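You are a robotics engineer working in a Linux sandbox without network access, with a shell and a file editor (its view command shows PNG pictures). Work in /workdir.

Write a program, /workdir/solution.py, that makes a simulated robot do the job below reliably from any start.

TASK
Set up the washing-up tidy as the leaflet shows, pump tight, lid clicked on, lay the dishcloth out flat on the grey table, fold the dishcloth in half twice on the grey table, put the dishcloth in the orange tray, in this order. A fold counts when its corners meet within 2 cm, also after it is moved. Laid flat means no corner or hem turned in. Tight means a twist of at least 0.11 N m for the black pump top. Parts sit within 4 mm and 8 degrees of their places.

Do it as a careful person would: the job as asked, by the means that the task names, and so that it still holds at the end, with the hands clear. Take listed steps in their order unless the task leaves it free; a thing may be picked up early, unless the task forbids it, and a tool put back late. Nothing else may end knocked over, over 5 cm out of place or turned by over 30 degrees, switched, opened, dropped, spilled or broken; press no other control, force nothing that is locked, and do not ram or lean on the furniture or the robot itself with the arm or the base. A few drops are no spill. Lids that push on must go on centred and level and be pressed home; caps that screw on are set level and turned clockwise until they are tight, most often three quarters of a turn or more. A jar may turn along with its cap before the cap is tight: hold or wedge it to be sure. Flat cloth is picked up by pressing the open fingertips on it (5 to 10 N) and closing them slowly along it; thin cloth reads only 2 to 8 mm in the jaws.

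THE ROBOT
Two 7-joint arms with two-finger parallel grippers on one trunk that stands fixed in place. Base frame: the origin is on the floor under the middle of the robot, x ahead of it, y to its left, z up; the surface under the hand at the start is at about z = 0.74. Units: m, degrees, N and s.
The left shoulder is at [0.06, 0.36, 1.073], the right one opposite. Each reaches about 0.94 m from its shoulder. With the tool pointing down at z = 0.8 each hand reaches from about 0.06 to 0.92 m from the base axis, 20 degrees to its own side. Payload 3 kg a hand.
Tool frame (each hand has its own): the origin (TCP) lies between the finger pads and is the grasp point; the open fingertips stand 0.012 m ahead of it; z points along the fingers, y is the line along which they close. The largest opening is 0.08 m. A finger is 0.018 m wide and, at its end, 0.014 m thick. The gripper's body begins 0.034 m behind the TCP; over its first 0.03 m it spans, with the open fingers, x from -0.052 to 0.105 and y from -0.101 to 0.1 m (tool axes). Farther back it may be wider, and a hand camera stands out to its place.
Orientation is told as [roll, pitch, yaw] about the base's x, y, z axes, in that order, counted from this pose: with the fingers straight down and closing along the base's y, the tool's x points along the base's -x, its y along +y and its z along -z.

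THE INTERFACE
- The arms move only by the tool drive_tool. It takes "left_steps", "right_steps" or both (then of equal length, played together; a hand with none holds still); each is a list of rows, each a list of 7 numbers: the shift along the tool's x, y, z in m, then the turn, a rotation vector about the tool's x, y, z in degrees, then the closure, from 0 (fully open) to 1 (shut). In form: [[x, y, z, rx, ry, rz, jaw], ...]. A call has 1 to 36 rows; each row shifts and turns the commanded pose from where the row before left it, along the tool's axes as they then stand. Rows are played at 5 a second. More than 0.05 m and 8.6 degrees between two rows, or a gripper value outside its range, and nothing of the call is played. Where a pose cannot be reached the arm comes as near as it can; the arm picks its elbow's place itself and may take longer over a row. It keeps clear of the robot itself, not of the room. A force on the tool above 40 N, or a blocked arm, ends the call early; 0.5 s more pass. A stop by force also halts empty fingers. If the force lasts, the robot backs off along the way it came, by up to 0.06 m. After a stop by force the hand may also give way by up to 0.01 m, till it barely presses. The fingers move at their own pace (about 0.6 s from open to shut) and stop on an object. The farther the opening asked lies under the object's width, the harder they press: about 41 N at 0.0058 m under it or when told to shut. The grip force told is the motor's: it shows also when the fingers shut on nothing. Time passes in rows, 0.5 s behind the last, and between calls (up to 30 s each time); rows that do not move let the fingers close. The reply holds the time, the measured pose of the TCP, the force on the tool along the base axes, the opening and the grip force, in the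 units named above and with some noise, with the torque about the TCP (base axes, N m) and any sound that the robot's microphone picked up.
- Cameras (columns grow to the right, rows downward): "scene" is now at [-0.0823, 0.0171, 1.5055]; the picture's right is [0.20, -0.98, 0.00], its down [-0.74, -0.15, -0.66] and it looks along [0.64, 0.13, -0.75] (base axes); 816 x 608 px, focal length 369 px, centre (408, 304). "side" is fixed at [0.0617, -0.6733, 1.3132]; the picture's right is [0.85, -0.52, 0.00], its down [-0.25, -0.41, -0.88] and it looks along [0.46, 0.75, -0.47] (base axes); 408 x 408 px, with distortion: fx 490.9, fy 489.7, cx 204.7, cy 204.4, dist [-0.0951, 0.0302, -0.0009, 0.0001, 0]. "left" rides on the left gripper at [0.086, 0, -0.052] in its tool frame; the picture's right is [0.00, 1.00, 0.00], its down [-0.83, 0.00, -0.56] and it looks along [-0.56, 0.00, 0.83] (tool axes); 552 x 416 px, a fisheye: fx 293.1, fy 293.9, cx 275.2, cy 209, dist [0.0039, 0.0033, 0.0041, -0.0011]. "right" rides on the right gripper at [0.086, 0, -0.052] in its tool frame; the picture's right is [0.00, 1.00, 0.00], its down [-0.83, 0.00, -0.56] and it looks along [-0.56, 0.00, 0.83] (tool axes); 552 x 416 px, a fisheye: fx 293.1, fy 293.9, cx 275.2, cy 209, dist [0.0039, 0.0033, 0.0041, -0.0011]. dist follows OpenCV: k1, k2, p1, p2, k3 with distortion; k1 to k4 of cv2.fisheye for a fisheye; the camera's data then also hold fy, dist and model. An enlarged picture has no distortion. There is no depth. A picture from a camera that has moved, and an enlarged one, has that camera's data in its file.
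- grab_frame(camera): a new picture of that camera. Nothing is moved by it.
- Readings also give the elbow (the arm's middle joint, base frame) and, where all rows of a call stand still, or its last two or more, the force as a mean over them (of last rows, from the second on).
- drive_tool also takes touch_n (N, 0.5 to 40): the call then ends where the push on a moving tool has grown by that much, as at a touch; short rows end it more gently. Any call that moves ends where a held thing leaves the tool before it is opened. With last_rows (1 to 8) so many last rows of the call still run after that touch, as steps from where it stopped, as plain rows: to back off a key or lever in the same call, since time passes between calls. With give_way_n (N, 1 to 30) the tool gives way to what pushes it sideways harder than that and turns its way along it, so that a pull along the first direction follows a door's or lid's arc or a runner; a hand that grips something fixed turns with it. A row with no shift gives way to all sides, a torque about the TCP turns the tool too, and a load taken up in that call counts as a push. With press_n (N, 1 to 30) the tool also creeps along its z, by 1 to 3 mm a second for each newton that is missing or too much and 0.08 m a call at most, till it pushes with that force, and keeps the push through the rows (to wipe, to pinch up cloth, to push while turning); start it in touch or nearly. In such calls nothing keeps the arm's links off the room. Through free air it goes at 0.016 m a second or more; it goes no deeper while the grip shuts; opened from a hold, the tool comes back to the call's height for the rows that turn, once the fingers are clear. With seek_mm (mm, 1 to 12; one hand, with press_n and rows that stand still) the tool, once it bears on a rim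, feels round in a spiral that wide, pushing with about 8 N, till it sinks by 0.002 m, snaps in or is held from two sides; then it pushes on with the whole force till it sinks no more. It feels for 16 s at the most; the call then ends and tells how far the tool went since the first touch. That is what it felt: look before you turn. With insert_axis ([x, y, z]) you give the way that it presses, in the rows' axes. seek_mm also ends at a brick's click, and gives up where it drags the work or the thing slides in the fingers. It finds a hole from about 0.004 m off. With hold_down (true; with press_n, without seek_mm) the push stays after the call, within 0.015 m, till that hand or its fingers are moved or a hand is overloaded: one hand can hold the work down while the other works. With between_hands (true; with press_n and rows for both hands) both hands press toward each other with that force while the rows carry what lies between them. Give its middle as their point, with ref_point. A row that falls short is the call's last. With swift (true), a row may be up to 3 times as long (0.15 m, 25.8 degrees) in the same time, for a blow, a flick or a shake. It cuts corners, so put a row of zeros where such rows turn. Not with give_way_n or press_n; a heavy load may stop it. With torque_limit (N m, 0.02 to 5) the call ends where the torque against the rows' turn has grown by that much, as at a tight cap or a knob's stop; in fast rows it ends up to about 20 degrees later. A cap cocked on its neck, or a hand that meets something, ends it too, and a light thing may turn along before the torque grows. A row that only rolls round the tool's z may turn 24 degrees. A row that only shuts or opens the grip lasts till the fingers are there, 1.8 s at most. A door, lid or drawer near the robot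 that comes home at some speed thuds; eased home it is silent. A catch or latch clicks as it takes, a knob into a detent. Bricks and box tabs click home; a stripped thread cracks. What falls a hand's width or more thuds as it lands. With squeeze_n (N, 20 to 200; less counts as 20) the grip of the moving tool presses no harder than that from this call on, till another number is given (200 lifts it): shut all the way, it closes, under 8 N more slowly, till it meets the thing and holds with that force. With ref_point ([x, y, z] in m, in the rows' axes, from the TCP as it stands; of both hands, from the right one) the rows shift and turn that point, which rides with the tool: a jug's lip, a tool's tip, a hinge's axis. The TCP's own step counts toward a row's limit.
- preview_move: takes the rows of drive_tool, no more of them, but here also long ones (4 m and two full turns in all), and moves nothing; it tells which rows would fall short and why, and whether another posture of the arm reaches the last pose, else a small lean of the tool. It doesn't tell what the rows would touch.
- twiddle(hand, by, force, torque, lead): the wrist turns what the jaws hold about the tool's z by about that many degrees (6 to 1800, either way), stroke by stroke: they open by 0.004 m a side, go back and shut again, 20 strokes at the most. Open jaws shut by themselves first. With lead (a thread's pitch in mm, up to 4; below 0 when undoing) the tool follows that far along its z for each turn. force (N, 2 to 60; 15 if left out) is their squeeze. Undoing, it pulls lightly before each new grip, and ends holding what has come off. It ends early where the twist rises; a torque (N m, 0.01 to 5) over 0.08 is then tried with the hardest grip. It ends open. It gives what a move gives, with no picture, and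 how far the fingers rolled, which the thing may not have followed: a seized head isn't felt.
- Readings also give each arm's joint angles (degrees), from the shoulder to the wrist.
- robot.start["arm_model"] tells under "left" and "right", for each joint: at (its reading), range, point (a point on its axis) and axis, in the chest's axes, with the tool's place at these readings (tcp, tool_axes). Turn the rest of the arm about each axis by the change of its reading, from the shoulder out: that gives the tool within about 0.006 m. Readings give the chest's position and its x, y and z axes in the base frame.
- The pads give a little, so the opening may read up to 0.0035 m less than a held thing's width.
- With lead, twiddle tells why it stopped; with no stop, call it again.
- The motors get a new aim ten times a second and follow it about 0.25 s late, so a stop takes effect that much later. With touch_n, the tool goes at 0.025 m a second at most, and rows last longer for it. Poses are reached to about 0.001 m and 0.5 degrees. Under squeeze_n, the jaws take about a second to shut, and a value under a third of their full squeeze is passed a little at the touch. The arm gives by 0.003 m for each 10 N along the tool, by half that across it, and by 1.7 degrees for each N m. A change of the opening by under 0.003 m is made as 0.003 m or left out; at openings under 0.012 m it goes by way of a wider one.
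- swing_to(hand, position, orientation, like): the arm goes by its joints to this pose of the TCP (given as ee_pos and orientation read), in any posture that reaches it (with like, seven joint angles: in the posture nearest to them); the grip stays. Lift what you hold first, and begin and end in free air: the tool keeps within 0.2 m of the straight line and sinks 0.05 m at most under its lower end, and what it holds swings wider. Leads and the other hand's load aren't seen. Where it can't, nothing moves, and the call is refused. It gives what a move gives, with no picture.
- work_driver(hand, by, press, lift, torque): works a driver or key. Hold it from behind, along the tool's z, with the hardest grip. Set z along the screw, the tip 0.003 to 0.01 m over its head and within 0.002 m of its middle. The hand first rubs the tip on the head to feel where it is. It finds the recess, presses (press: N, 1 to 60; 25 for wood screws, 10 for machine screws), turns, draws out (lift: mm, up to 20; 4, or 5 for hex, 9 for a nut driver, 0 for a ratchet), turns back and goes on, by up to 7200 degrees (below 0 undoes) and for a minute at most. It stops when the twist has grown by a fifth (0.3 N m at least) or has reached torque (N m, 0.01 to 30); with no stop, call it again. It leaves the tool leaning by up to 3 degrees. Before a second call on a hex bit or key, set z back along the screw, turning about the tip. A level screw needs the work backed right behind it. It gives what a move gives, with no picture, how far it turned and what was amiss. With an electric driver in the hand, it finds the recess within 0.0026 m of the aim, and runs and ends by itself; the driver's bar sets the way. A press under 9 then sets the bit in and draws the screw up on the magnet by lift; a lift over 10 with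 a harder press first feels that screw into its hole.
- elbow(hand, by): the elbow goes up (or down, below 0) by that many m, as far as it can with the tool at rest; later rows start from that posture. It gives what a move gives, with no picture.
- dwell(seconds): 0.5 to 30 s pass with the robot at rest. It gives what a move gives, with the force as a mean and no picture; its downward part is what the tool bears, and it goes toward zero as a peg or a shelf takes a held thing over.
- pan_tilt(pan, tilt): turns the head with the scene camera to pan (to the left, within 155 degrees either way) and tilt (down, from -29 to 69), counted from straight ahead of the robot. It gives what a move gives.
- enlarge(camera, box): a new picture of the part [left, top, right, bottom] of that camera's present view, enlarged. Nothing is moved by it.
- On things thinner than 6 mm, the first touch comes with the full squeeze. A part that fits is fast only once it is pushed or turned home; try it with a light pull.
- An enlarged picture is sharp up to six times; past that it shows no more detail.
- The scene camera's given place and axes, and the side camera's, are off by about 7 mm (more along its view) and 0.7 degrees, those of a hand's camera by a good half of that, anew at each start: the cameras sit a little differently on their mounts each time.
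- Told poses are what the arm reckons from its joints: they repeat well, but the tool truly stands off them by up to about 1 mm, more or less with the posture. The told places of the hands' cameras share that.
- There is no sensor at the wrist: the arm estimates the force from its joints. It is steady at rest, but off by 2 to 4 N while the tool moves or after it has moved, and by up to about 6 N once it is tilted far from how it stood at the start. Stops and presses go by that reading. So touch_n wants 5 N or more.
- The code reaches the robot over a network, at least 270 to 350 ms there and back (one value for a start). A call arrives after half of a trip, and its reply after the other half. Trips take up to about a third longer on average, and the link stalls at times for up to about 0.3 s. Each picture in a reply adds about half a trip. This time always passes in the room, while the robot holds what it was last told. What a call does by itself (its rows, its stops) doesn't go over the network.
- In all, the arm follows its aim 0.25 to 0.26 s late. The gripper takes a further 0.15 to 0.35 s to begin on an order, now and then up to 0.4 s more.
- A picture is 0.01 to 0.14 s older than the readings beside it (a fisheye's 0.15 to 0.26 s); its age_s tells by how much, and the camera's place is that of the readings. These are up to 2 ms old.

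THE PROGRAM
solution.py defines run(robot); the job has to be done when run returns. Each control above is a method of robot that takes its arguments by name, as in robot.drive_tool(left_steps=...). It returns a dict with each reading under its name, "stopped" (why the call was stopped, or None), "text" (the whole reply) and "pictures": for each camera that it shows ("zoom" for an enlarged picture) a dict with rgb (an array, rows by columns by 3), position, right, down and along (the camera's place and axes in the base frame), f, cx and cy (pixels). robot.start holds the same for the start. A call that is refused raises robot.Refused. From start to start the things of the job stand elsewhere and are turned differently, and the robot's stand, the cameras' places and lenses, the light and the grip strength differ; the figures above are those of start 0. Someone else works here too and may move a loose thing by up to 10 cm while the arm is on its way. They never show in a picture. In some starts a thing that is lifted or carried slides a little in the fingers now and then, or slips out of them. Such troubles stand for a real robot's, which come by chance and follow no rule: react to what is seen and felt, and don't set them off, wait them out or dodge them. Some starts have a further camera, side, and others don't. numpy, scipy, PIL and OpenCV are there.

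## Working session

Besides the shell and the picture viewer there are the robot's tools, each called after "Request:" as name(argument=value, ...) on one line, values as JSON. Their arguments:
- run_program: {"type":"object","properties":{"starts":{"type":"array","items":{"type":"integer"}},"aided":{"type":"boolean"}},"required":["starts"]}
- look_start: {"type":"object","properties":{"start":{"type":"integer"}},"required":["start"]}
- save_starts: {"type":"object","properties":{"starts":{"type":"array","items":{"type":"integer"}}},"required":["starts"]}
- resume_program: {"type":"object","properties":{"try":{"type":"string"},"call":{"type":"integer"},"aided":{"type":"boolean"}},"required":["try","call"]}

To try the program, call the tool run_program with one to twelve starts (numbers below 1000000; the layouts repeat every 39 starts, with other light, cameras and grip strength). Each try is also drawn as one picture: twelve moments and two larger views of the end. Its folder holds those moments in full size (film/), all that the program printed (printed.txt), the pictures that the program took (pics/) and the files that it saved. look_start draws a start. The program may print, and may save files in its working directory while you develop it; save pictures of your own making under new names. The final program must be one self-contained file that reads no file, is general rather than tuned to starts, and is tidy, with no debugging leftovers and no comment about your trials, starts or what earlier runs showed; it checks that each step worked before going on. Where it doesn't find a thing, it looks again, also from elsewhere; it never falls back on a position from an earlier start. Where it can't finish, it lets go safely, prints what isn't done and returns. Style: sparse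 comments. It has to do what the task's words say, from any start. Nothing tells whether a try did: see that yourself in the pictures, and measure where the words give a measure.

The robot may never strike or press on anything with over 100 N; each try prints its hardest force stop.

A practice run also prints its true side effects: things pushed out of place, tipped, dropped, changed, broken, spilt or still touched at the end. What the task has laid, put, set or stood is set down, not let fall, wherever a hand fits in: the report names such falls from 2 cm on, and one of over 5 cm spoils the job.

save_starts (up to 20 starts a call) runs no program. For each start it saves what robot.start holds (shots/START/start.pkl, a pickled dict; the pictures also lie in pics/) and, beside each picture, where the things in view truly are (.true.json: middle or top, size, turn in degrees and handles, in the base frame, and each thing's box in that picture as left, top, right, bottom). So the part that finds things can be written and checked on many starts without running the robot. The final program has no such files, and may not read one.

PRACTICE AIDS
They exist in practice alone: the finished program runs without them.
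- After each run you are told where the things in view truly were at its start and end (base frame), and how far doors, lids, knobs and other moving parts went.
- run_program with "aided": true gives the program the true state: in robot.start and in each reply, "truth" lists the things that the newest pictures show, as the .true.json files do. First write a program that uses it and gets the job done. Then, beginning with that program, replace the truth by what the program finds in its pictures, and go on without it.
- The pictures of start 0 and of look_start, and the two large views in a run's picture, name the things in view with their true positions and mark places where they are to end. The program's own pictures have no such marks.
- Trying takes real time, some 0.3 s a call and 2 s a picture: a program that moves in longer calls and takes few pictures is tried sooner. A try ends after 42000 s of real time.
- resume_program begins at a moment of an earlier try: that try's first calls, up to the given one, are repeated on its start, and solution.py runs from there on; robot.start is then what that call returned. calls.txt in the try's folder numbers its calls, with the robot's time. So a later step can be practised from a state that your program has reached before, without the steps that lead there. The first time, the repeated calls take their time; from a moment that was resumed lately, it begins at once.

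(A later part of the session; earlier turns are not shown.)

```bash
cd /workdir; cat src/d_parts.py
```

```text
# ---------------------------------------------------------------- seeing the parts

def hoop(radius, z, x=0.0, count=24):
    return radius * heading(np.arange(count) * 360 / count) + (x, 0, z)


def frame(length, width, z, count=40):
    square = hoop(1, 0, count=count)
    return square / np.abs(square).max(-1, keepdims=True) * (length / 2, width / 2, 0) + z * UP


def edge(bright, dark, weight=1.0):
    return [('contrast', bright, weight / 2), ('contrast', dark, -weight / 2)]


def rim(radius, z):
    return edge(hoop(radius, z, count=36), np.vstack([hoop(radius - 0.003, z), hoop(radius + 0.003, z)]), 1.5)


def flank(radius, low, high, angles=(145, 180, 215)):
    """Points on the upper side of a lying cylinder."""
    return np.array([radius * heading(a) + z * UP for a in angles for z in np.linspace(low, high, 7)])


# How each thing looks: (map, points in the thing's frame, weight).
LOOKS = {
    'base': [('wood', frame(0.206, 0.07, 0.022), 0.5), ('wood', frame(0.236, 0.1, 0.01), -0.3),
             *edge(*(np.vstack([hoop(r + side, 0.022, x) for x, r in WELLS.values()]) for side in (0.0013, -0.0013)))],
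    'bottle': [('red', hoop(0.019, 0.076), 0.5), ('dark', hoop(0.006, 0.0993), 0.3), *edge(hoop(0.0117, 0.0993), hoop(0.009, 0.0993))],
    'dish': [('cream', hoop(0.0265, 0.028), 0.3), ('wood', hoop(0.032, 0.028), -0.1), *rim(0.0265, 0.028)],
    'tin': [('cream', hoop(0.012, 0.075), -0.3), ('dark', hoop(0.012, 0.075), 0.2), *rim(0.0205, 0.075)],
    'lid': [('wood', hoop(0.02, 0.017), 0.7), ('wood', hoop(0.028, 0.012), -0.5), ('dark', hoop(0.008, 0.017), -0.5),
            *edge(hoop(0.0212, 0.017), hoop(0.0238, 0.017))],
    'brush': [('wood', np.vstack([hoop(0.02, 0.022), hoop(0.013, 0.053)]), 0.7), ('wood', hoop(0.031, 0.02), -0.5), ('red', hoop(0.013, 0.053), -0.5),
              *edge(hoop(0.0142, 0.052), hoop(0.0172, 0.052), 0.7), *edge(hoop(0.0212, 0.026), hoop(0.0245, 0.026), 0.4)],
    'block': [('wood', frame(0.043, 0.043, 0.056), 0.7), ('wood', frame(0.064, 0.064, 0.04), -0.4), ('dark', hoop(0.0015, 0.056), 0.3),
              *edge(frame(0.0454, 0.0454, 0.056), frame(0.0506, 0.0506, 0.056))],
    'pump head': [('black', np.vstack([hoop(0.012, 0.054, count=8), hoop(0.012, 0.063, count=8), hoop(0.005, 0.086, count=6)]), 0.6),
                  ('black', lattice([0.016, 0.023, 0.03], [0], [0.086]), 0.15)],
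    'tray': [('wood', frame(0.18, 0.23, 0.022), 1), ('wood', frame(0.21, 0.26, 0.012), -0.5), *edge(frame(0.187, 0.237, 0.022, 80), frame(0.193, 0.243, 0.022, 80), 0.5)],
    'lying bottle': [('red', flank(0.025, 0.004, 0.074), 0.9), ('red', flank(0.036, 0.004, 0.074, (90, -90)), -0.4), ('dark', flank(0.013, 0.086, 0.096), 0.3),
                     ('dark', flank(0.023, 0.088, 0.098, (90, -90)), -0.2)],
    'lying brush': [('wood', np.vstack([flank(0.022, 0.02, 0.028), flank(0.015, 0.04, 0.06)]), 0.9), ('dark', flank(0.022, 0.003, 0.012), 0.4),
                    ('wood', np.vstack([flank(0.026, 0.04, 0.06, (90, -90)), flank(0.014, 0.073, 0.078)]), -0.6), ('red', flank(0.015, 0.04, 0.06), -0.5)],
    'lying tin': [('cream', flank(0.022, 0.005, 0.07), 0.5), ('wood', flank(0.022, 0.005, 0.07), -0.6), ('cream', flank(0.032, 0.005, 0.07, (90, -90)), -0.5),
                  *edge(flank(0.02, 0.005, 0.07, (90, -90)), flank(0.025, 0.005, 0.07, (90, -90)), 0.6)]}
LOOKS['pump'] = LOOKS['pump head'] + [('contrast', lattice([0], [0], np.linspace(0.003, 0.035, 8)), 0.25)]
LOOKS.update({name + ' well': edge(hoop(r + 0.0013, 0.022, count=48), hoop(r - 0.0013, 0.022, count=48)) for name, (_, r) in WELLS.items()})
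# Cylinders whose outlines show: (foot, axis, radius, length, weight), with a negative weight for a bright one.
SHAPES = {'pump head': [((0, 0, 0.0503), UP, 0.0166, 0.0157, 0.5), ((0, 0, 0.081), UP, 0.0094, 0.0085, 0.35), ((0.008, 0, 0.0862), heading(0), 0.004, 0.0255, 0.45)]}
SHAPES.update({'lying bottle': [((0, 0, 0), UP, 0.025, 0.076, 0.5)], 'lying tin': [((0, 0, 0), UP, 0.022, 0.075, -1)]})
SHAPES['pump'] = SHAPES['pump head'] + [((0, 0, 0), UP, 0.003, 0.045, -0.4)]
YAW_STEPS = {'base': np.arange(0, 360, 4.0), 'block': np.arange(0, 90, 10.0), 'tray': np.arange(0, 180, 5.0)}
LEAST_FIT = {'base': 0.6, 'bottle': 0.8, 'dish': 0.6, 'tin': 0.55, 'lid': 0.6, 'block': 0.6, 'brush': 0.45, 'pump': 0.95, 'tray': 0.7,
             'pump head': 0.66, 'lying bottle': 0.7, 'lying brush': 0.6, 'lying tin': 0.55}


def outline(eye, foot, axis, radius, low, high):
    """Points round a cylinder as it shows from `eye`, for many poses at once."""
    height = ((eye - foot) * axis).sum(-1, keepdims=True)
    near = eye - foot - height * axis
    graze = np.arccos(np.minimum(radius / norm(near), 1))[:, None]
    arc, line = np.linspace(-0.8, 0.8, int(2 + 500 * radius)), np.linspace(low, high, int(3 + 200 * (high - low)))[1:-1]
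    ends = [np.where(facing, np.pi + (np.pi - graze) * arc, graze * arc) for facing in (height < low, height > high)]
    angles = np.hstack(ends + [side * graze * np.ones_like(line) for side in (1, -1)])[..., None]
    along = vec(np.full_like(arc, low), np.full_like(arc, high), line, line)[:, None]
    near, axis = unit(near)[:, None], axis[:, None]
    return foot[:, None] + along * axis + radius * (np.cos(angles) * near + np.sin(angles) * np.cross(axis, near))


def shades(rgb):
    return np.log(cv2.GaussianBlur(rgb, (0, 0), 0.7) + 4)


class Sight(View):
    """A picture turned into maps of what its pixels look like; `grey` is the table's shade."""

    def __init__(self, picture, holder, mount, grey):
        super().__init__(picture, holder, mount)
        shade = shades(self.rgb) - grey
        red, _, blue = np.moveaxis(cv2.GaussianBlur(shade - shade[..., 1:2], (0, 0), 1), -1, 0)
        light, pixels = shade.mean(-1), self.focal[0] / (self.pos[2] - TABLE - 0.02)
        ramp = lambda value, low, high: np.clip((value - low) / (high - low), 0, 1).astype(np.float32)
        smooth = cv2.GaussianBlur(light, (0, 0), 0.0006 * pixels)
        around = np.minimum(cv2.morphologyEx(smooth, cv2.MORPH_CLOSE, np.ones((int(0.075 * pixels),) * 2, np.uint8)), 0)
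        self.maps = {'light': light.astype(np.float32), 'wood': ramp(red - blue, 0.15, 0.3), 'red': ramp(red, 0.24, 0.32), 'dark': ramp(-light, 0.4, 0.8),
                     'cream': ramp(red - blue, 0.02, 0.1), 'black': ramp(around - light, 0.3, 0.7) * ramp(np.hypot(red, blue), 0.25, 0.12),
                     'contrast': np.tanh((smooth - cv2.GaussianBlur(light, (0, 0), 0.003 * pixels)) / 0.1).astype(np.float32)}

    def match(self, name, pos, axes):
        """How well the thing would fit at each of these poses."""
        looks = [(kind, points @ np.swapaxes(axes, -1, -2) + pos[:, None], weight) for kind, points, weight in LOOKS[name]]
        for foot, axis, radius, length, weight in SHAPES.get(name, ()):
            looks += edge(*(outline(self.pos, pos + axes @ foot, axes @ axis, radius + d, -d, length + d) for d in (0.0012, -0.0012)), weight)
        return sum(weight * self.sample(points, self.maps[kind]).mean(-1) for kind, points, weight in looks)


def scan(name, sights, centre, half, turns, taken=(), lift=0.0, slack=0.006):
    """The free pose on a grid that fits best, where each picture may be off by `slack`."""
    step = 0.002
    grid, planes, best = ground_grid(centre, half, step), {}, (-99, None)
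    barred = -9.0 * (clearance(taken, balls(grid.reshape(-1, 3) + 0.005 * UP)[:, None]) < 0.008).reshape(grid.shape[:2])
    size = 2 * int(max(norm(points).max() for _, points, _ in LOOKS[name]) / step) + 5
    for axes in turns:
        kernels = {}
        for kind, points, weight in LOOKS[name]:
            for x, y, z in points @ axes.T:
                kernel = kernels.setdefault((kind, round((z + lift) / 0.004) * 0.004), np.zeros((size, size), np.float32))
                kernel[size // 2 - round(x / step), size // 2 - round(y / step)] += weight / len(points)
        total = barred
        for n, sight in enumerate(sights):
            fit = 0
            for (kind, z), kernel in kernels.items():
                if (n, kind, z) not in planes:
                    planes[n, kind, z] = sight.sample(ground_grid(centre + z * UP, half + size // 2 * step, step), sight.maps[kind])
                fit = fit + cv2.matchTemplate(planes[n, kind, z], kernel, cv2.TM_CCORR)
            total = total + cv2.dilate(fit, disc(round(slack / step))) + 0.05 * fit
        if total.max() > best[0]:
            best = total.max(), Pose(grid[np.unravel_index(total.argmax(), total.shape)] + lift * UP, axes)
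    return best[1]


def settle(name, sights, pose, reach, turn=0.0):
    """The pose nearby that fits best, and how well it fits."""
    random, pivot = np.random.default_rng(0), COLLAR * UP * (name == 'pump') + 0.04 * UP * (name != 'pump' and lies(pose))
    name = guise(name, pose)
    spread, count = vec(reach, reach, turn), 500 if turn else 250
    tries = spread * random.uniform(-1, 1, (6 * count, 3))
    for _ in range(9):
        axes = spin(tries[:, 2:] * UP) @ pose.axes
        pos = on(pose, pivot) + tries * (1, 1, 0) - axes @ pivot
        fit = np.mean([sight.match(name, pos, axes) for sight in sights], 0)
        best, spread = tries[np.argsort(-fit)[:10]], spread * 0.6
        tries = np.vstack([best, np.repeat(best, count // 10, 0) + spread * random.normal(0, 0.25, (count, 3))])
    return Pose(pos[fit.argmax()], axes[fit.argmax()]), fit.max()


def lies(pose):
    return pose.axes[2, 2] < 0.7


def guise(name, pose):
    """The entry of LOOKS that suits the pose."""
    if name == 'pump':
        return name if lies(pose) else 'pump head'
    return 'lying ' + name if lies(pose) else name


def toppled(name, middle, yaw):
    """A round part on its side, with its top toward `yaw`."""
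    return Pose(at_height(middle, TABLE + ROUND[name][0][0]) - ROUND[name][-1][-1] / 2 * heading(yaw), spin(yaw * UP) @ spin([0, 90, 0]))


def lying(collar, yaw, side, tipped):
    """A pump with its head toward `yaw` and its spout to one side; it rests on its collar or has tipped onto its head."""
    tilt, roll, height = (107.3, 78, 0.0188) if tipped else (90, 66, 0.017)
    axes = spin(yaw * UP) @ spin([0, tilt, 0]) @ spin(side * roll * UP)
    return Pose(at_height(collar, TABLE + height) - COLLAR * axes[:, 2], axes)


def light_steps(sight, start, across, along):
    """Places on a line over the table top, and how the light rises there on most lines beside it."""
    places = start + np.arange(0, 0.3, 0.0005)[:, None] * across
    light = np.median(sight.sample(places[:, None] + np.linspace(0, 1, 60)[:, None] * along, sight.maps['light']), 1)
    return places, ndimage.gaussian_filter1d(light, 2, order=1)


class Eyes:
    """Finds things with the left hand's camera."""

    def __init__(self, body, room):
        self.body, self.room, self.hand = body, room, body.left
        self.mount, self.grey = np.zeros(6), None

    def look(self, wide=False):
        reply = self.body.call('grab_frame', camera='left') if wide else self.body.call('enlarge', camera='left', box=[110, 0, 440, 295])
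        picture = reply['pictures']['left' if wide else 'zoom']
        if self.grey is None:
            view = View(picture)
            self.grey = np.median(view.sample(ground_grid(vec(0.58, 0.22, TABLE), 0.12, 0.005), shades(view.rgb)), (0, 1))
        return Sight(picture, self.hand.axes, self.mount, self.grey)

    def visit(self, target, distance, leans=(0, 10, 20), yaws=np.arange(-180, 180, 15.0)):
        solids = self.room.solids()
        self.hand.other.park(solids)
        self.hand.swing(self.hand.stations(viewpoints(target, distance, leans, yaws), solids, self.hand.gap, 0.0), solids)
        return self.look()

    def explore(self):
        """Finds the table and all that is on it, and how the camera sits on its mount."""
        room = self.room
        first = self.visit(vec(0.48, 0.3, TABLE), 0.5, yaws=(0, -15, 15))
        self.find_edges(first)
        self.survey(calibrate=True)
        first.correct(self.mount)
        self.find_edges(first)
        self.find_tray()
        self.find_cloth(vec(room.front + 0.26, room.wall - 0.5, TABLE))

    def find_edges(self, sight):
        places, rise = light_steps(sight, vec(0.2, 0.05, TABLE), heading(0), vec(0, 0.45, 0))
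        steps = np.flatnonzero((rise > 0.035) & (rise == ndimage.maximum_filter1d(rise, 21)))
        if not len(steps):
            raise Trouble('the front edge of the table is not in view')
        self.room.front = places[steps[-1], 0]
        places, rise = light_steps(sight, vec(self.room.front + 0.02, 0.45, TABLE), heading(90), vec(0.25, 0, 0))
        self.room.wall = places[rise.argmin(), 1] + 0.01
        log('edges %.4f %.4f' % (self.room.front, self.room.wall))  #DEV

    def find_tray(self):
        room = self.room
        places = [vec(room.front + x, room.wall - y, TABLE) for x, y in ((0.24, 0.72), (0.42, 0.76), (0.2, 0.6))]
        places.insert(0, room.things['tray'].pos if 'tray' in room.things else places[0])
        for centre, yaw in zip(places, (-45, 0, -30, -60)):
            sight = self.visit(centre, 0.5, (0, 10, 20, 30, 40, 50), yaw + np.array([0, 15, -15, 30, -30]))
            pose, fit = settle('tray', [sight], scan('tray', [sight], centre, 0.2, spin(YAW_STEPS['tray'][:, None] * UP), slack=0.002), 0.006, 4)
            told('tray', pose, fit)  #DEV
            if fit > LEAST_FIT['tray']:
                room.things['tray'] = pose
                return pose
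        raise Trouble('the tray is not in view')

    def find_cloth(self, centre):
        room = self.room
        places = [centre] + [vec(room.front + x, room.wall - y, TABLE) for y in (0.55, 0.75, 0.3) for x in (0.3, 0.05)]
        for _ in range(8):
            centre = places.pop(0) if places else centre
            try:
                outline = Outline(self.visit(centre, 0.47, (0, 10, 20, 30)), centre)
            except Trouble:
                continue
            room.cloth = outline.spheres()
            told_cloth(outline)  #DEV
            if outline.whole:
                return outline
            places.insert(0, outline.centre)
        raise Trouble('cannot find the dishcloth')

    def survey(self, calibrate=False):
        """Finds the base and the parts that are not yet in it, from three sides."""
        room = self.room
        lost = [name for name in ('base', 'bottle', 'dish', 'tin', 'lid', 'block', 'brush', 'pump') if name not in room.fitted]
        for inset, yaws in ((0.25, (0, 80, -150)), (0.4, (-45, 45, -110)), (0.18, (-20, 110, -90))):
            centre, sights = vec(room.front + 0.23, room.wall - inset, TABLE), []
            for distance, leans, yaw in zip((0.5, 0.46, 0.46), ((0, 10, 20), (15, 5, 25), (10, 0, 20)), yaws):
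                try:
                    sights.append(self.visit(centre, distance, leans, yaw + np.array([0, 15, -15, 30, -30])))
                except Trouble:
                    continue
            if len(sights) < 1 + calibrate:
                continue
            wanted, lost = lost, self.find_parts(sights, lost, centre)
            if calibrate:
                self.calibrate(sights)
                self.find_parts(sights, [name for name in wanted if name not in lost])
                calibrate = False
            if not lost:
                return self.find_mouth()
        raise Trouble('cannot find the ' + ', '.join(lost))

    def find_mouth(self):
        """Looks at one end of the tin, if it lies, to tell its dark mouth from its bottom."""
        tin = self.room.things['tin']
        if lies(tin):
            middle, axis = on(tin, 0.0375 * UP), tin.axes[:, 2]
            sight = self.visit(middle, 0.3, (45, 35, 25), bearing(axis) + np.array([0, 15, -15, 180, 165, 195]))
            facing = bearing(axis * np.sign((sight.pos - middle) @ axis))
            light = sight.sample(on(toppled('tin', middle, facing), hoop(0.008, 0.075))[None], sight.maps['light']).mean()
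            log('   mouth light %.2f facing %.0f' % (light, facing))  #DEV
            self.room.things['tin'] = toppled('tin', middle, facing + 180 * (light > -0.45))

    def find_parts(self, sights, names, centre=None):
        """Searches round `centre`, or only refines what is known; gives the names of the things that do not show."""
        room, lost = self.room, []
        taken = [half_space(vec(room.front, 0, 0), vec(1, 0, 0)), half_space(vec(0, room.wall, 0), vec(0, -1, 0))]
        taken += [solid for name, pose in room.things.items() if name not in names + room.fitted for solid in solids_of(name, pose)]
        for name in names:
            if centre is None:
                guesses = [room.things[name]]
            elif name == 'pump':
                guesses = self.pump_guesses(sights, centre, taken, room.things['block'])
            else:
                guesses = [scan(name, sights, centre, 0.29, spin(YAW_STEPS.get(name, np.zeros(1))[:, None] * UP), taken)]
            if name == room.offered:
                guesses += [upright(room.seat(name) + high * UP, yaw) for high in (0, PARTS[name].rim)
                            for yaw in range(0, 360, 40 if name == 'pump' else 360)]
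            if name in room.lifted and 'lying ' + name in LOOKS:
                turns = [toppled(name, centre, yaw).axes for yaw in range(0, 360, 15)]
                leaflet = half_space(room.leaflet_foot() * AHEAD, -AHEAD)
                guesses.append(scan('lying ' + name, sights, centre, 0.31, turns, taken + [leaflet], ROUND[name][0][0], 0.004))
            found = [settle(name, sights, guess, 0.008, {'base': 4, 'block': 10, 'pump': 20}.get(name, 12 * lies(guess))) for guess in guesses]
            seated = [name != 'pump' and pose.pos[2] > TABLE + 0.003 and not lies(pose) for pose, _ in found]
            fits = [fit / LEAST_FIT[guise(name, pose)] / (1 - 0.3 * high) for (pose, fit), high in zip(found, seated)]
            if name in room.lifted: log('   guesses', [(guise(name, p), round(f, 2)) for p, f in found])  #DEV
            room.things[name] = found[np.argmax(fits)][0]
            told(name, room.things[name], max(fits))  #DEV
            if name == 'base':
                room.move_base(room.things[name])
            if max(fits) < 1:
                lost.append(name)
            else:
                taken += solids_of(name, room.things[name])
        return lost

    @staticmethod
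    def pump_guesses(sights, centre, taken, block):
        turns = [lying(centre, yaw, side, False).axes for yaw in range(0, 360, 15) for side in (1, -1)]
        rough = scan('pump', sights, centre, 0.31, turns, taken, 0.017, 0.004)
        return ([lying(on(rough, COLLAR * UP), bearing(rough.axes[:, 2]), side, tipped) for side in (1, -1) for tipped in (False, True)]
                + [upright(block.pos + 0.006 * UP, yaw) for yaw in range(0, 360, 40)])

    def calibrate(self, sights):
        """The mount for which all pictures agree on where the rims are."""
        things = self.room.things
        rims = {**{name + ' well': (upright(on(things['base'], (x, 0, 0))), 0.022) for name, (x, _) in WELLS.items()},
                **{name: (things[name], ROUND[name][-1][-1]) for name in ('bottle', 'dish', 'tin', 'lid')}}
        heights = np.array([TABLE + top for _, top in rims.values()])
        found = [[settle(name, [sight], pose, 0.012) for name, (pose, _) in rims.items()] for sight in sights]
        pixels = [sight.project(np.array([at_height(pose.pos, z) for (pose, _), z in zip(row, heights)])) for sight, row in zip(sights, found)]
        trust = np.array([[fit > LEAST_FIT.get(name, 0.4) for name, (_, fit) in zip(rims, row)] for row in found])[..., None] + 1e-6

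        def misfit(mount):
            for sight in sights:
                sight.correct(mount)
            places = np.array([sight.on_plane(p, heights)[:, :2] for sight, p in zip(sights, pixels)])
            spacing = (norm(places[:, 0] - places[:, 2]) - WELLS['tin'][0] + WELLS['bottle'][0]) * trust[:, 0, 0] * trust[:, 2, 0]
            return vec((trust * (places - (trust * places).sum(0) / trust.sum(0))).ravel() / 0.0004, spacing / 0.0002, mount / usual)

        usual = np.repeat([0.004, 0.4], 3)
        self.mount = least_squares(misfit, np.zeros(6), x_scale=usual, loss='soft_l1').x
        rest = misfit(self.mount)
        log('mount', self.mount * np.repeat([1000, 1], 3), 'rms %.2f' % np.sqrt(np.mean(rest ** 2)), 'trusted', trust.sum().round())  #DEV

    def confirm(self, name, pose, reach=0.012, turn=0.0, share=1.0, sights=None):
        """The thing's pose, if it is about where it is expected."""
        found, fit = settle(name, sights or [self.look(wide=True)], pose, reach, turn)
        told(name, found, fit, pose)  #DEV
        if fit < share * LEAST_FIT[guise(name, pose)] or norm(found.pos - pose.pos) > 2 * reach:
            raise Trouble(f'the {name} is not where it was')
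        return found
```

```bash
cd /workdir; cat src/f_tidy.py
```

```text
# ---------------------------------------------------------------- setting up the tidy

YAWS = np.arange(-180, 180, 10.0)
RISE = 0.12
# The widths by which a lying part can be held, and where along it.
WAISTS = {'bottle': {0.05: (0.012, 0.04, 0.066), 0.026: (0.092,)}, 'pump': {0.034: (COLLAR,)}, 'brush': {0.032: (0.05,), 0.047: (0.022,)},
          'tin': {0.044: (0.01, 0.038, 0.065)}}
PROBES = np.array(sorted((0.0013 * (i * heading(0) + j * heading(60)) for i, j in lattice(range(-4, 5), range(-4, 5))), key=lambda p: norm(p * (1, 1.3, 0))))[1:31]


def holder_of(name):
    return STACKED[name][0] if name in STACKED else 'base'


def tool_on(pose, grip):
    return Pose(on(pose, grip.pos), pose.axes @ grip.axes)


def grip_yaws(name, pose):
    if lies(pose):
        level = bearing(np.cross(UP, pose.axes[:, 2]) @ pose.axes) + 90
        return level, level + 180
    return YAWS[np.abs(wrap(YAWS, 180)) <= 40] if name == 'pump' else YAWS


class Tidy:
    """The left hand sets up the tidy. A grip is the tool's pose in the frame of the part."""

    def __init__(self, body, room, eyes):
        self.body, self.room, self.eyes, self.hand = body, room, eyes, body.left
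        self.origin, self.failures = None, 0

    def work(self):
        for name in PARTS:
            self.insist(self.fit, name)
            if name == 'pump':
                self.insist(self.screw_down)
        self.insist(self.click_lid)

    def insist(self, step, *arguments):
        for self.failures in range(6):
            try:
                return step(*arguments)
            except Trouble as trouble:
                log('TROUBLE', trouble)  #DEV
                self.withdraw()
                if self.failures == 5:
                    raise trouble
                self.eyes.survey()

    def withdraw(self):
        """Sets down what is held where it came from, lets go and lifts the hand."""
        hand = self.hand
        if self.origin:
            hand.set_gap(0)
        if self.origin and hand.gap > 0.003:
            hand.move(at_height(hand.pos, max(hand.pos[2], TABLE + 0.17)))
            hand.swing([self.origin], self.room.solids())
            self.lower(self.origin.pos, 0.01)
        self.let_go()
        hand.move(at_height(hand.pos, max(hand.pos[2], TABLE + 0.2)), step=0.02)

    def reach(self, pos, axes=None):
        if self.hand.move(pos, axes, touch_n=8)['stopped']:
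            raise Trouble('something is in the way')

    def lower(self, pos, slowly):
        """Goes down till the held part bears; gives how far above `pos` that is."""
        if not self.hand.move(pos + slowly * UP, touch_n=8)['stopped']:
            self.hand.move(pos - 0.006 * UP, touch_n=6, step=0.005)
        log('   short by %.4f' % (self.hand.pos[2] - pos[2]))  #DEV
        return self.hand.pos[2] - pos[2]

    def feel_in(self, pos, rim):
        """Tries places round `pos`, lifting in between so as to drag nothing, till the part goes into its seat."""
        hand = self.hand
        level = hand.pos[2]
        for offset in PROBES @ spin(bearing(hand.axes[:, 1]) * UP - 90 * UP).T:
            stops = [at_height(hand.aim.pos, level + 0.0025)] + [at_height(pos + offset, level + z) for z in (0.0025, 0.0025, 0, -0.0025, -0.005, -0.007)]
            self.body.play({hand: [(stop, hand.aim.axes, hand.jaw) for stop in stops]}, touch_n=6)
            if hand.pos[2] < level - min(0.4 * rim, 0.004):
                return self.lower(pos + offset, min(hand.pos[2] - pos[2], 0.004))
        return level - pos[2]

    def let_go(self):
        """Opens a little; at the height of the pump, wide enough to clear its spout."""
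        hand = self.hand
        hand.move(hand.pos + 0.0005 * UP)
        hand.set_gap(OPEN if hand.pos[2] > TABLE + 0.1 else min(hand.gap + 0.011, OPEN))
        self.origin, hand.load = None, np.zeros((0, 4))

    def picks(self, name, grips, width):
        pose = self.room.things[name]
        options = [(*tool_on(pose, grip), 0, grip) for grip in grips]
        return self.hand.stations(options, self.room.solids(name), width + 0.02, RISE, 0.0015, near=solids_of(name, pose))

    def puts(self, name, grip):
        room, holder, seat = self.room, holder_of(name), self.room.seat(name)
        options = [(*tool_on(upright(seat, yaw), grip), 0, grip) for yaw in YAWS]
        gap, rise = (OPEN, 0.09) if name == 'pump' else (PARTS[name].width + 0.008, TABLE + 0.12 - seat[2])
        return self.hand.stations(options, room.solids(name, holder), gap, rise, 0.0015, near=solids_of(holder, room.things[holder]))

    def plan(self, name):
        """Stations at the part with a grip that also serves at its seat, and how awkward the best is."""
        pose, part, best = self.room.things[name], PARTS[name], (99, None)
        for rank, lean in enumerate((45, 55, 35, 65) if lies(pose) else (0, 10, 20, 30, 40, 50, 60)):
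            for pitch, height in lattice(list({lean, -lean}), part.grips):
                extra = rank + 30 * (height - part.grips[0])
                if extra + 0.5 > best[0]:
                    continue
                if name in ('dish', 'lid', 'pump') and not lies(pose):
                    height += 0.009 * np.sin(np.radians(lean)) + 0.004 * (name == 'pump')
                picks = self.picks(name, [Pose(height * UP, tool_axes(yaw, pitch)) for yaw in grip_yaws(name, pose)], part.width)
                puts = picks and self.puts(name, picks[0].tag)
                if puts and extra + picks[0].cost + puts[0].cost < best[0]:
                    best = extra + picks[0].cost + puts[0].cost, picks
                    log('PLAN', name, round(best[0], 1), pitch, round(height, 4), 'room %.4f %.4f' % (picks[0].room, puts[0].room))  #DEV
        return best

    def pick(self, name, stations, width):
        hand, room = self.hand, self.room
        if not stations:
            raise Trouble(f'the {name} cannot be reached')
        hand.set_gap(width + 0.02)
        station = hand.swing(stations, room.solids())
        self.reach(station.pos + 0.07 * UP)
        grip = station.tag
        pos, axes = tool_on(self.eyes.confirm(name, room.things[name], turn=10 * (name == 'pump' or lies(room.things[name]))), grip)
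        hand.move(pos + 0.06 * UP, axes)
        self.reach(pos)
        hand.set_gap(0)
        log('   gap', hand.gap)  #DEV
        if abs(hand.gap + 0.0013 - width) > 0.0035:
            raise Trouble(f'the grip on the {name} has missed')
        self.origin = station._replace(pos=pos, axes=axes, above=pos + RISE * UP)
        hand.load = spheres_of(name, Pose(-grip.pos @ grip.axes, grip.axes.T))
        del room.things[name]
        room.lifted.add(name)
        if hand.move(pos + RISE * UP, step=0.02)['stopped'] or hand.gap < width - 0.008:
            raise Trouble(f'the {name} has slipped')
        return grip

    def fit(self, name):
        hand, room, part = self.hand, self.room, PARTS[name]
        if norm(room.things[name].pos - room.seat(name)) < 0.004:
            return room.fitted.append(name)
        cost, stations = self.plan(name)
        if lies(room.things[name]) and cost > 8 + 3 * self.failures:
            self.lay_free(name)
            cost, stations = self.plan(name)
        level = None if name == 'pump' or lies(room.things[name]) else 12
        grip = self.pick(name, stations, part.width)
        station = hand.swing(self.puts(name, grip), room.solids(), level)
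        if hand.gap < part.width - 0.008:
            raise Trouble(f'the {name} has slipped')
        seat = self.find_seat(name)
        pos, room.offered, self.body.heard = seat + grip.pos, name, ''
        hand.move(at_height(pos, hand.aim.pos[2]))
        short = self.lower(pos, part.rim + 0.006)
        if 0.55 * part.rim < short < part.rim + 0.008:
            short = self.feel_in(pos, part.rim)
        if short > 0.55 * part.rim:
            raise Trouble(f'the {name} does not go into its place')
        if name in ('pump', 'lid'):
            hand.press(*((8, 5) if name == 'pump' else (21, 10)))
        self.let_go()
        room.things[name] = upright(at_height(hand.pos, seat[2]), bearing((hand.axes @ grip.axes.T)[:, 0]))
        hand.move(at_height(hand.pos, station.above[2]))
        self.eyes.confirm(name, room.things[name], 0.004, 15 * (name == 'pump'), 0.6)
        room.fitted.append(name)

    def find_seat(self, name):
        room, holder, sights = self.room, holder_of(name), [self.eyes.look(wide=True)]
        if holder != 'base':
            seen = self.eyes.confirm(holder, room.things[holder], share=0.7, sights=sights)
            if name != 'pump' or norm(seen.pos - room.things[holder].pos) > 0.005:
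                room.things[holder] = seen
            return room.seat(name)
        room.move_base(self.eyes.confirm('base', room.things['base'], turn=5, share=0.7, sights=sights))
        well, fit = settle(name + ' well', sights, upright(at_height(room.seat(name), TABLE)), 0.002)
        told(name + ' well', well, fit, upright(at_height(room.seat(name), TABLE)))  #DEV
        return well.pos + WELL_FLOOR * UP if fit > 0.35 else room.seat(name)

    def lay_free(self, name):
        """A lying part that cannot be taken as needed is taken in any other way and laid down in the open."""
        hand, room, part, pose = self.hand, self.room, PARTS[name], self.room.things[name]
        tops = heading(bearing(UP @ pose.axes) + np.arange(-30, 31, 15))
        holds = {width: [Pose(z * UP + 0.004 * top, tool_axes(bearing(top) + flip, pitch)) for z in heights for top in tops for flip in (0, 180)
                         for pitch in range(-120, 121, 15)] for width, heights in WAISTS[name].items()}
        if name == 'pump':
            sides = [(side, axis) for side in tops for axis in (UP, -UP)]
            holds[0.04] = [Pose(0.07 * UP + 0.0165 * side + shift * np.cross(side, UP), np.c_[np.cross(side, axis), axis, -side])
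                           for side, axis in sides for shift in (0, 0.005, -0.005)]
            holds[0.006] = [Pose(z * UP + 0.003 * side, spin(pitch * np.cross(side, UP)) @ np.c_[axis, np.cross(axis, side), -side])
                            for side, axis in sides for z in (0.03, 0.015) for pitch in (0, 17, -17, 35)]
        choices = [(self.picks(name, [g for g in grips if (pose.axes @ g.axes)[2, 2] < -0.75], width), width) for width, grips in holds.items()]
        stations, width = min(choices, key=lambda c: c[0][0].cost + 2 * (c[1] < 0.01) if c[0] else 99)
        grip = self.pick(name, stations, width)
        solids = room.solids()[1:]
        spots = lattice(room.front + np.arange(0.09, 0.33, 0.035), room.wall - np.arange(0.13, 0.5, 0.04), np.arange(0, 360, 30))
        places = [lying(spot, spot[2], np.sign(pose.axes[2, 1]), False) if name == 'pump' else toppled(name, spot, spot[2]) for spot in spots]
        again = [(*tool_on(place, Pose(part.grips[0] * UP, tool_axes(yaw, pitch))), 0, place) for place in places
                 if clearance(solids, spheres_of(name, place)) > 0.015 for yaw in grip_yaws(name, place) for pitch in (45, -45)]
        again = hand.stations(again, room.solids(), part.width + 0.02, RISE, 0.0015, keep=150) if again else []
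        options = [(*tool_on(s.tag, grip), s.cost + crowding(clearance(solids, spheres_of(name, s.tag)) / 4), grip) for s in again]
        station = hand.swing(hand.stations(options, solids, width + 0.015, RISE) if options else [], room.solids())
        log('PLAN relay', width, station.pos, round(station.cost, 1))  #DEV
        self.lower(station.pos, 0.008)
        self.let_go()
        hand.move(station.above)
        self.eyes.survey()

    def plan_strokes(self):
        """Stations at the pump from which the hand can turn it clockwise by a quarter turn."""
        hand, room = self.hand, self.room
        pos = room.things['pump'].pos + 0.065 * UP
        solids, best = room.solids('pump', 'bottle'), (99, None)
        turns = spin(np.r_[0:-91:-10][:, None] * UP)[:, None]
        for rank, pitch in enumerate((0, 15, -15, 30, -30)):
            stations = best[0] > rank + 1 and hand.stations([(pos, tool_axes(yaw, pitch), 0, None) for yaw in YAWS], solids, OPEN, 0.07)
            if not stations:
                continue
            axes = turns @ np.array([s.axes for s in stations])
            q, fine = hand.chain.follow(np.array([s.q for s in stations]), np.broadcast_to(pos, axes.shape[:-1]), axes)
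            space = np.minimum(clearance(solids, carried(np.vstack([PALM, finger_spheres(OPEN)]), pos, axes)), clearance(solids, hand.chain.spheres(q)) / 2).min(0)
            cost = (np.array([s.cost for s in stations]) + rank + crowding(space) + 99 * ((space < 0.002) | ~fine.all(0))
                    + np.maximum(15 - hand.chain.leeway(q).min(0), 0) / 5 + np.maximum(45 - q[..., 3].min(0), 0) / 10)
            if cost.min() < best[0]:
                best = cost.min(), [stations[i] for i in np.argsort(cost) if cost[i] < 99]
                log('PLAN strokes', round(best[0], 1), pitch, round(bearing(-best[1][0].axes[:, 0])))  #DEV
        if not best[1]:
            raise Trouble('there is no room to turn the pump')
        return best[1]

    def stroke(self, station, most, force=0, parts=1):
        """Grips the collar clear of the spout and turns it clockwise by up to `most`; gives the angle and the mean twist."""
        hand, pump = self.hand, self.room.things['pump']
        grip, notch = at_height(pump.pos, station.pos[2]), 2.5
        knuckles = balls(lattice([-0.009, 0, 0.009], [-0.029, 0.029], [-0.012, -0.018, -0.024]), 0.004)
        fingers = np.vstack([finger_spheres(gap) for gap in (0.034, 0.046, 0.058)] + [knuckles, PALM])
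        free = clearance(solids_of('pump', pump)[-1:], carried(fingers, grip, spin(np.arange(0, 360, notch)[:, None] * UP) @ station.axes)) > 0.001
        late = lambda turned: next((n for n in range(36) if free[turned - n]), 99)
        most = max(round(most / notch), 1)
        if late(0) > 36:
            raise Trouble('the spout is in the way')
        turn = notch * max(range(1, min(36 - late(0), most) + 1), key=lambda n: 1.01 * n - late(n) * (n < most))
        way = hand.path(grip + 0.012 * UP, spin(-notch * late(0) * UP) @ station.axes, turn=8.4)
        self.body.play({hand: way + hand.path(grip, start=way[-1])})
        hand.set_gap(0)
        if not 0.03 < hand.gap < 0.0345:
            raise Trouble('the grip on the pump has missed')
        rest, twists = hand.force[2], []
        for _ in range(3 if force > 15 else force > 0):
            if hand.force[2] - rest < force - 2:
                hand.move(hand.aim.pos - GIVE * (force - hand.force[2] + rest) * UP, count=2)
        for _ in range(parts):
            if hand.move(axes=spin(-turn / parts * UP) @ hand.aim.axes, turn=8.4)['stopped']:
                raise Trouble('the pump jams')
            twists.append(hand.torque[2])
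        log('   stroke late %.0f turn %.0f force %.0f twist %.2f z %.4f' % (notch * late(0), turn, hand.force[2], np.mean(twists), hand.pos[2]))  #DEV
        self.room.things['pump'] = Pose(pump.pos, spin(-turn * UP) @ pump.axes)
        self.body.play({hand: [(grip, hand.aim.axes, 1), (grip, hand.aim.axes, 0)]})
        return turn, np.mean(twists)

    def find_pump(self, station, screwed=0.0):
        """Looks at the pump on the bottle; gives how far its spout is anticlockwise of where the leaflet shows it."""
        room, sights = self.room, []
        self.hand.move(station.above)
        for turn in (-80, 0):
            self.hand.move(station.above, spin(turn * UP) @ station.axes, turn=8.4)
            sights.append(self.eyes.look(wide=True))
        known = room.things['pump']
        seen = self.eyes.confirm('pump', Pose(known.pos - screwed * UP, known.axes), 0.005, 60, sights=sights)
        pump = Pose(known.pos if norm(seen.pos[:2] - known.pos[:2]) < 0.004 else seen.pos + screwed * UP, seen.axes)
        room.things['base'] = self.eyes.confirm('base', room.things['base'], turn=8, share=0.5, sights=sights)
        room.things.update(pump=pump, bottle=upright(at_height(pump.pos, TABLE + WELL_FLOOR)))
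        return wrap(bearing(pump.axes[:, 0]) - bearing(room.things['base'].axes[:, 0]) + 90)

    def screw_down(self):
        """Pressed into its well, the bottle holds against the twist; unpressed, it turns along till the spout points right."""
        self.hand.set_gap(OPEN)
        station = self.hand.swing(self.plan_strokes(), self.room.solids())
        self.find_pump(station)
        turned = 0
        while turned < 600:
            turned += self.stroke(station, 90, 10 if turned < 400 else 22)[0]
        for force in (30, 31, 32):
            twist = self.stroke(station, 45, force, 6)[1] - self.stroke(station, 45, 0, 6)[1]
            log('   twist %.2f' % twist)  #DEV
            if twist > 0.12:
                break
        for _ in range(4):
            rest = self.find_pump(station, 0.004)
            log('   spout off %.0f' % rest)  #DEV
            if abs(rest) < 5:
                break
            rest = rest % 360 - 14 * (rest % 360 > 40)
            while rest > 1.5:
                rest -= self.stroke(station, rest)[0]

    def click_lid(self):
        hand, room = self.hand, self.room
        for force in (30, 35):
            if 'snap' in self.body.heard:
                return
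            hand.set_gap(0.012)
            options = [(room.things['lid'].pos + 0.029 * UP, tool_axes(yaw, pitch), abs(pitch) / 10, None) for yaw in YAWS for pitch in (0, 15, -15, 30, -30)]
            station = hand.swing(hand.stations(options, room.solids('lid', 'tin'), 0.012, 0.07), room.solids())
            lid = self.eyes.confirm('lid', room.things['lid'], share=0.6)
            self.lower(lid.pos + 0.029 * UP, 0.01)
            hand.press(force, 12)
            hand.move(station.above)
```

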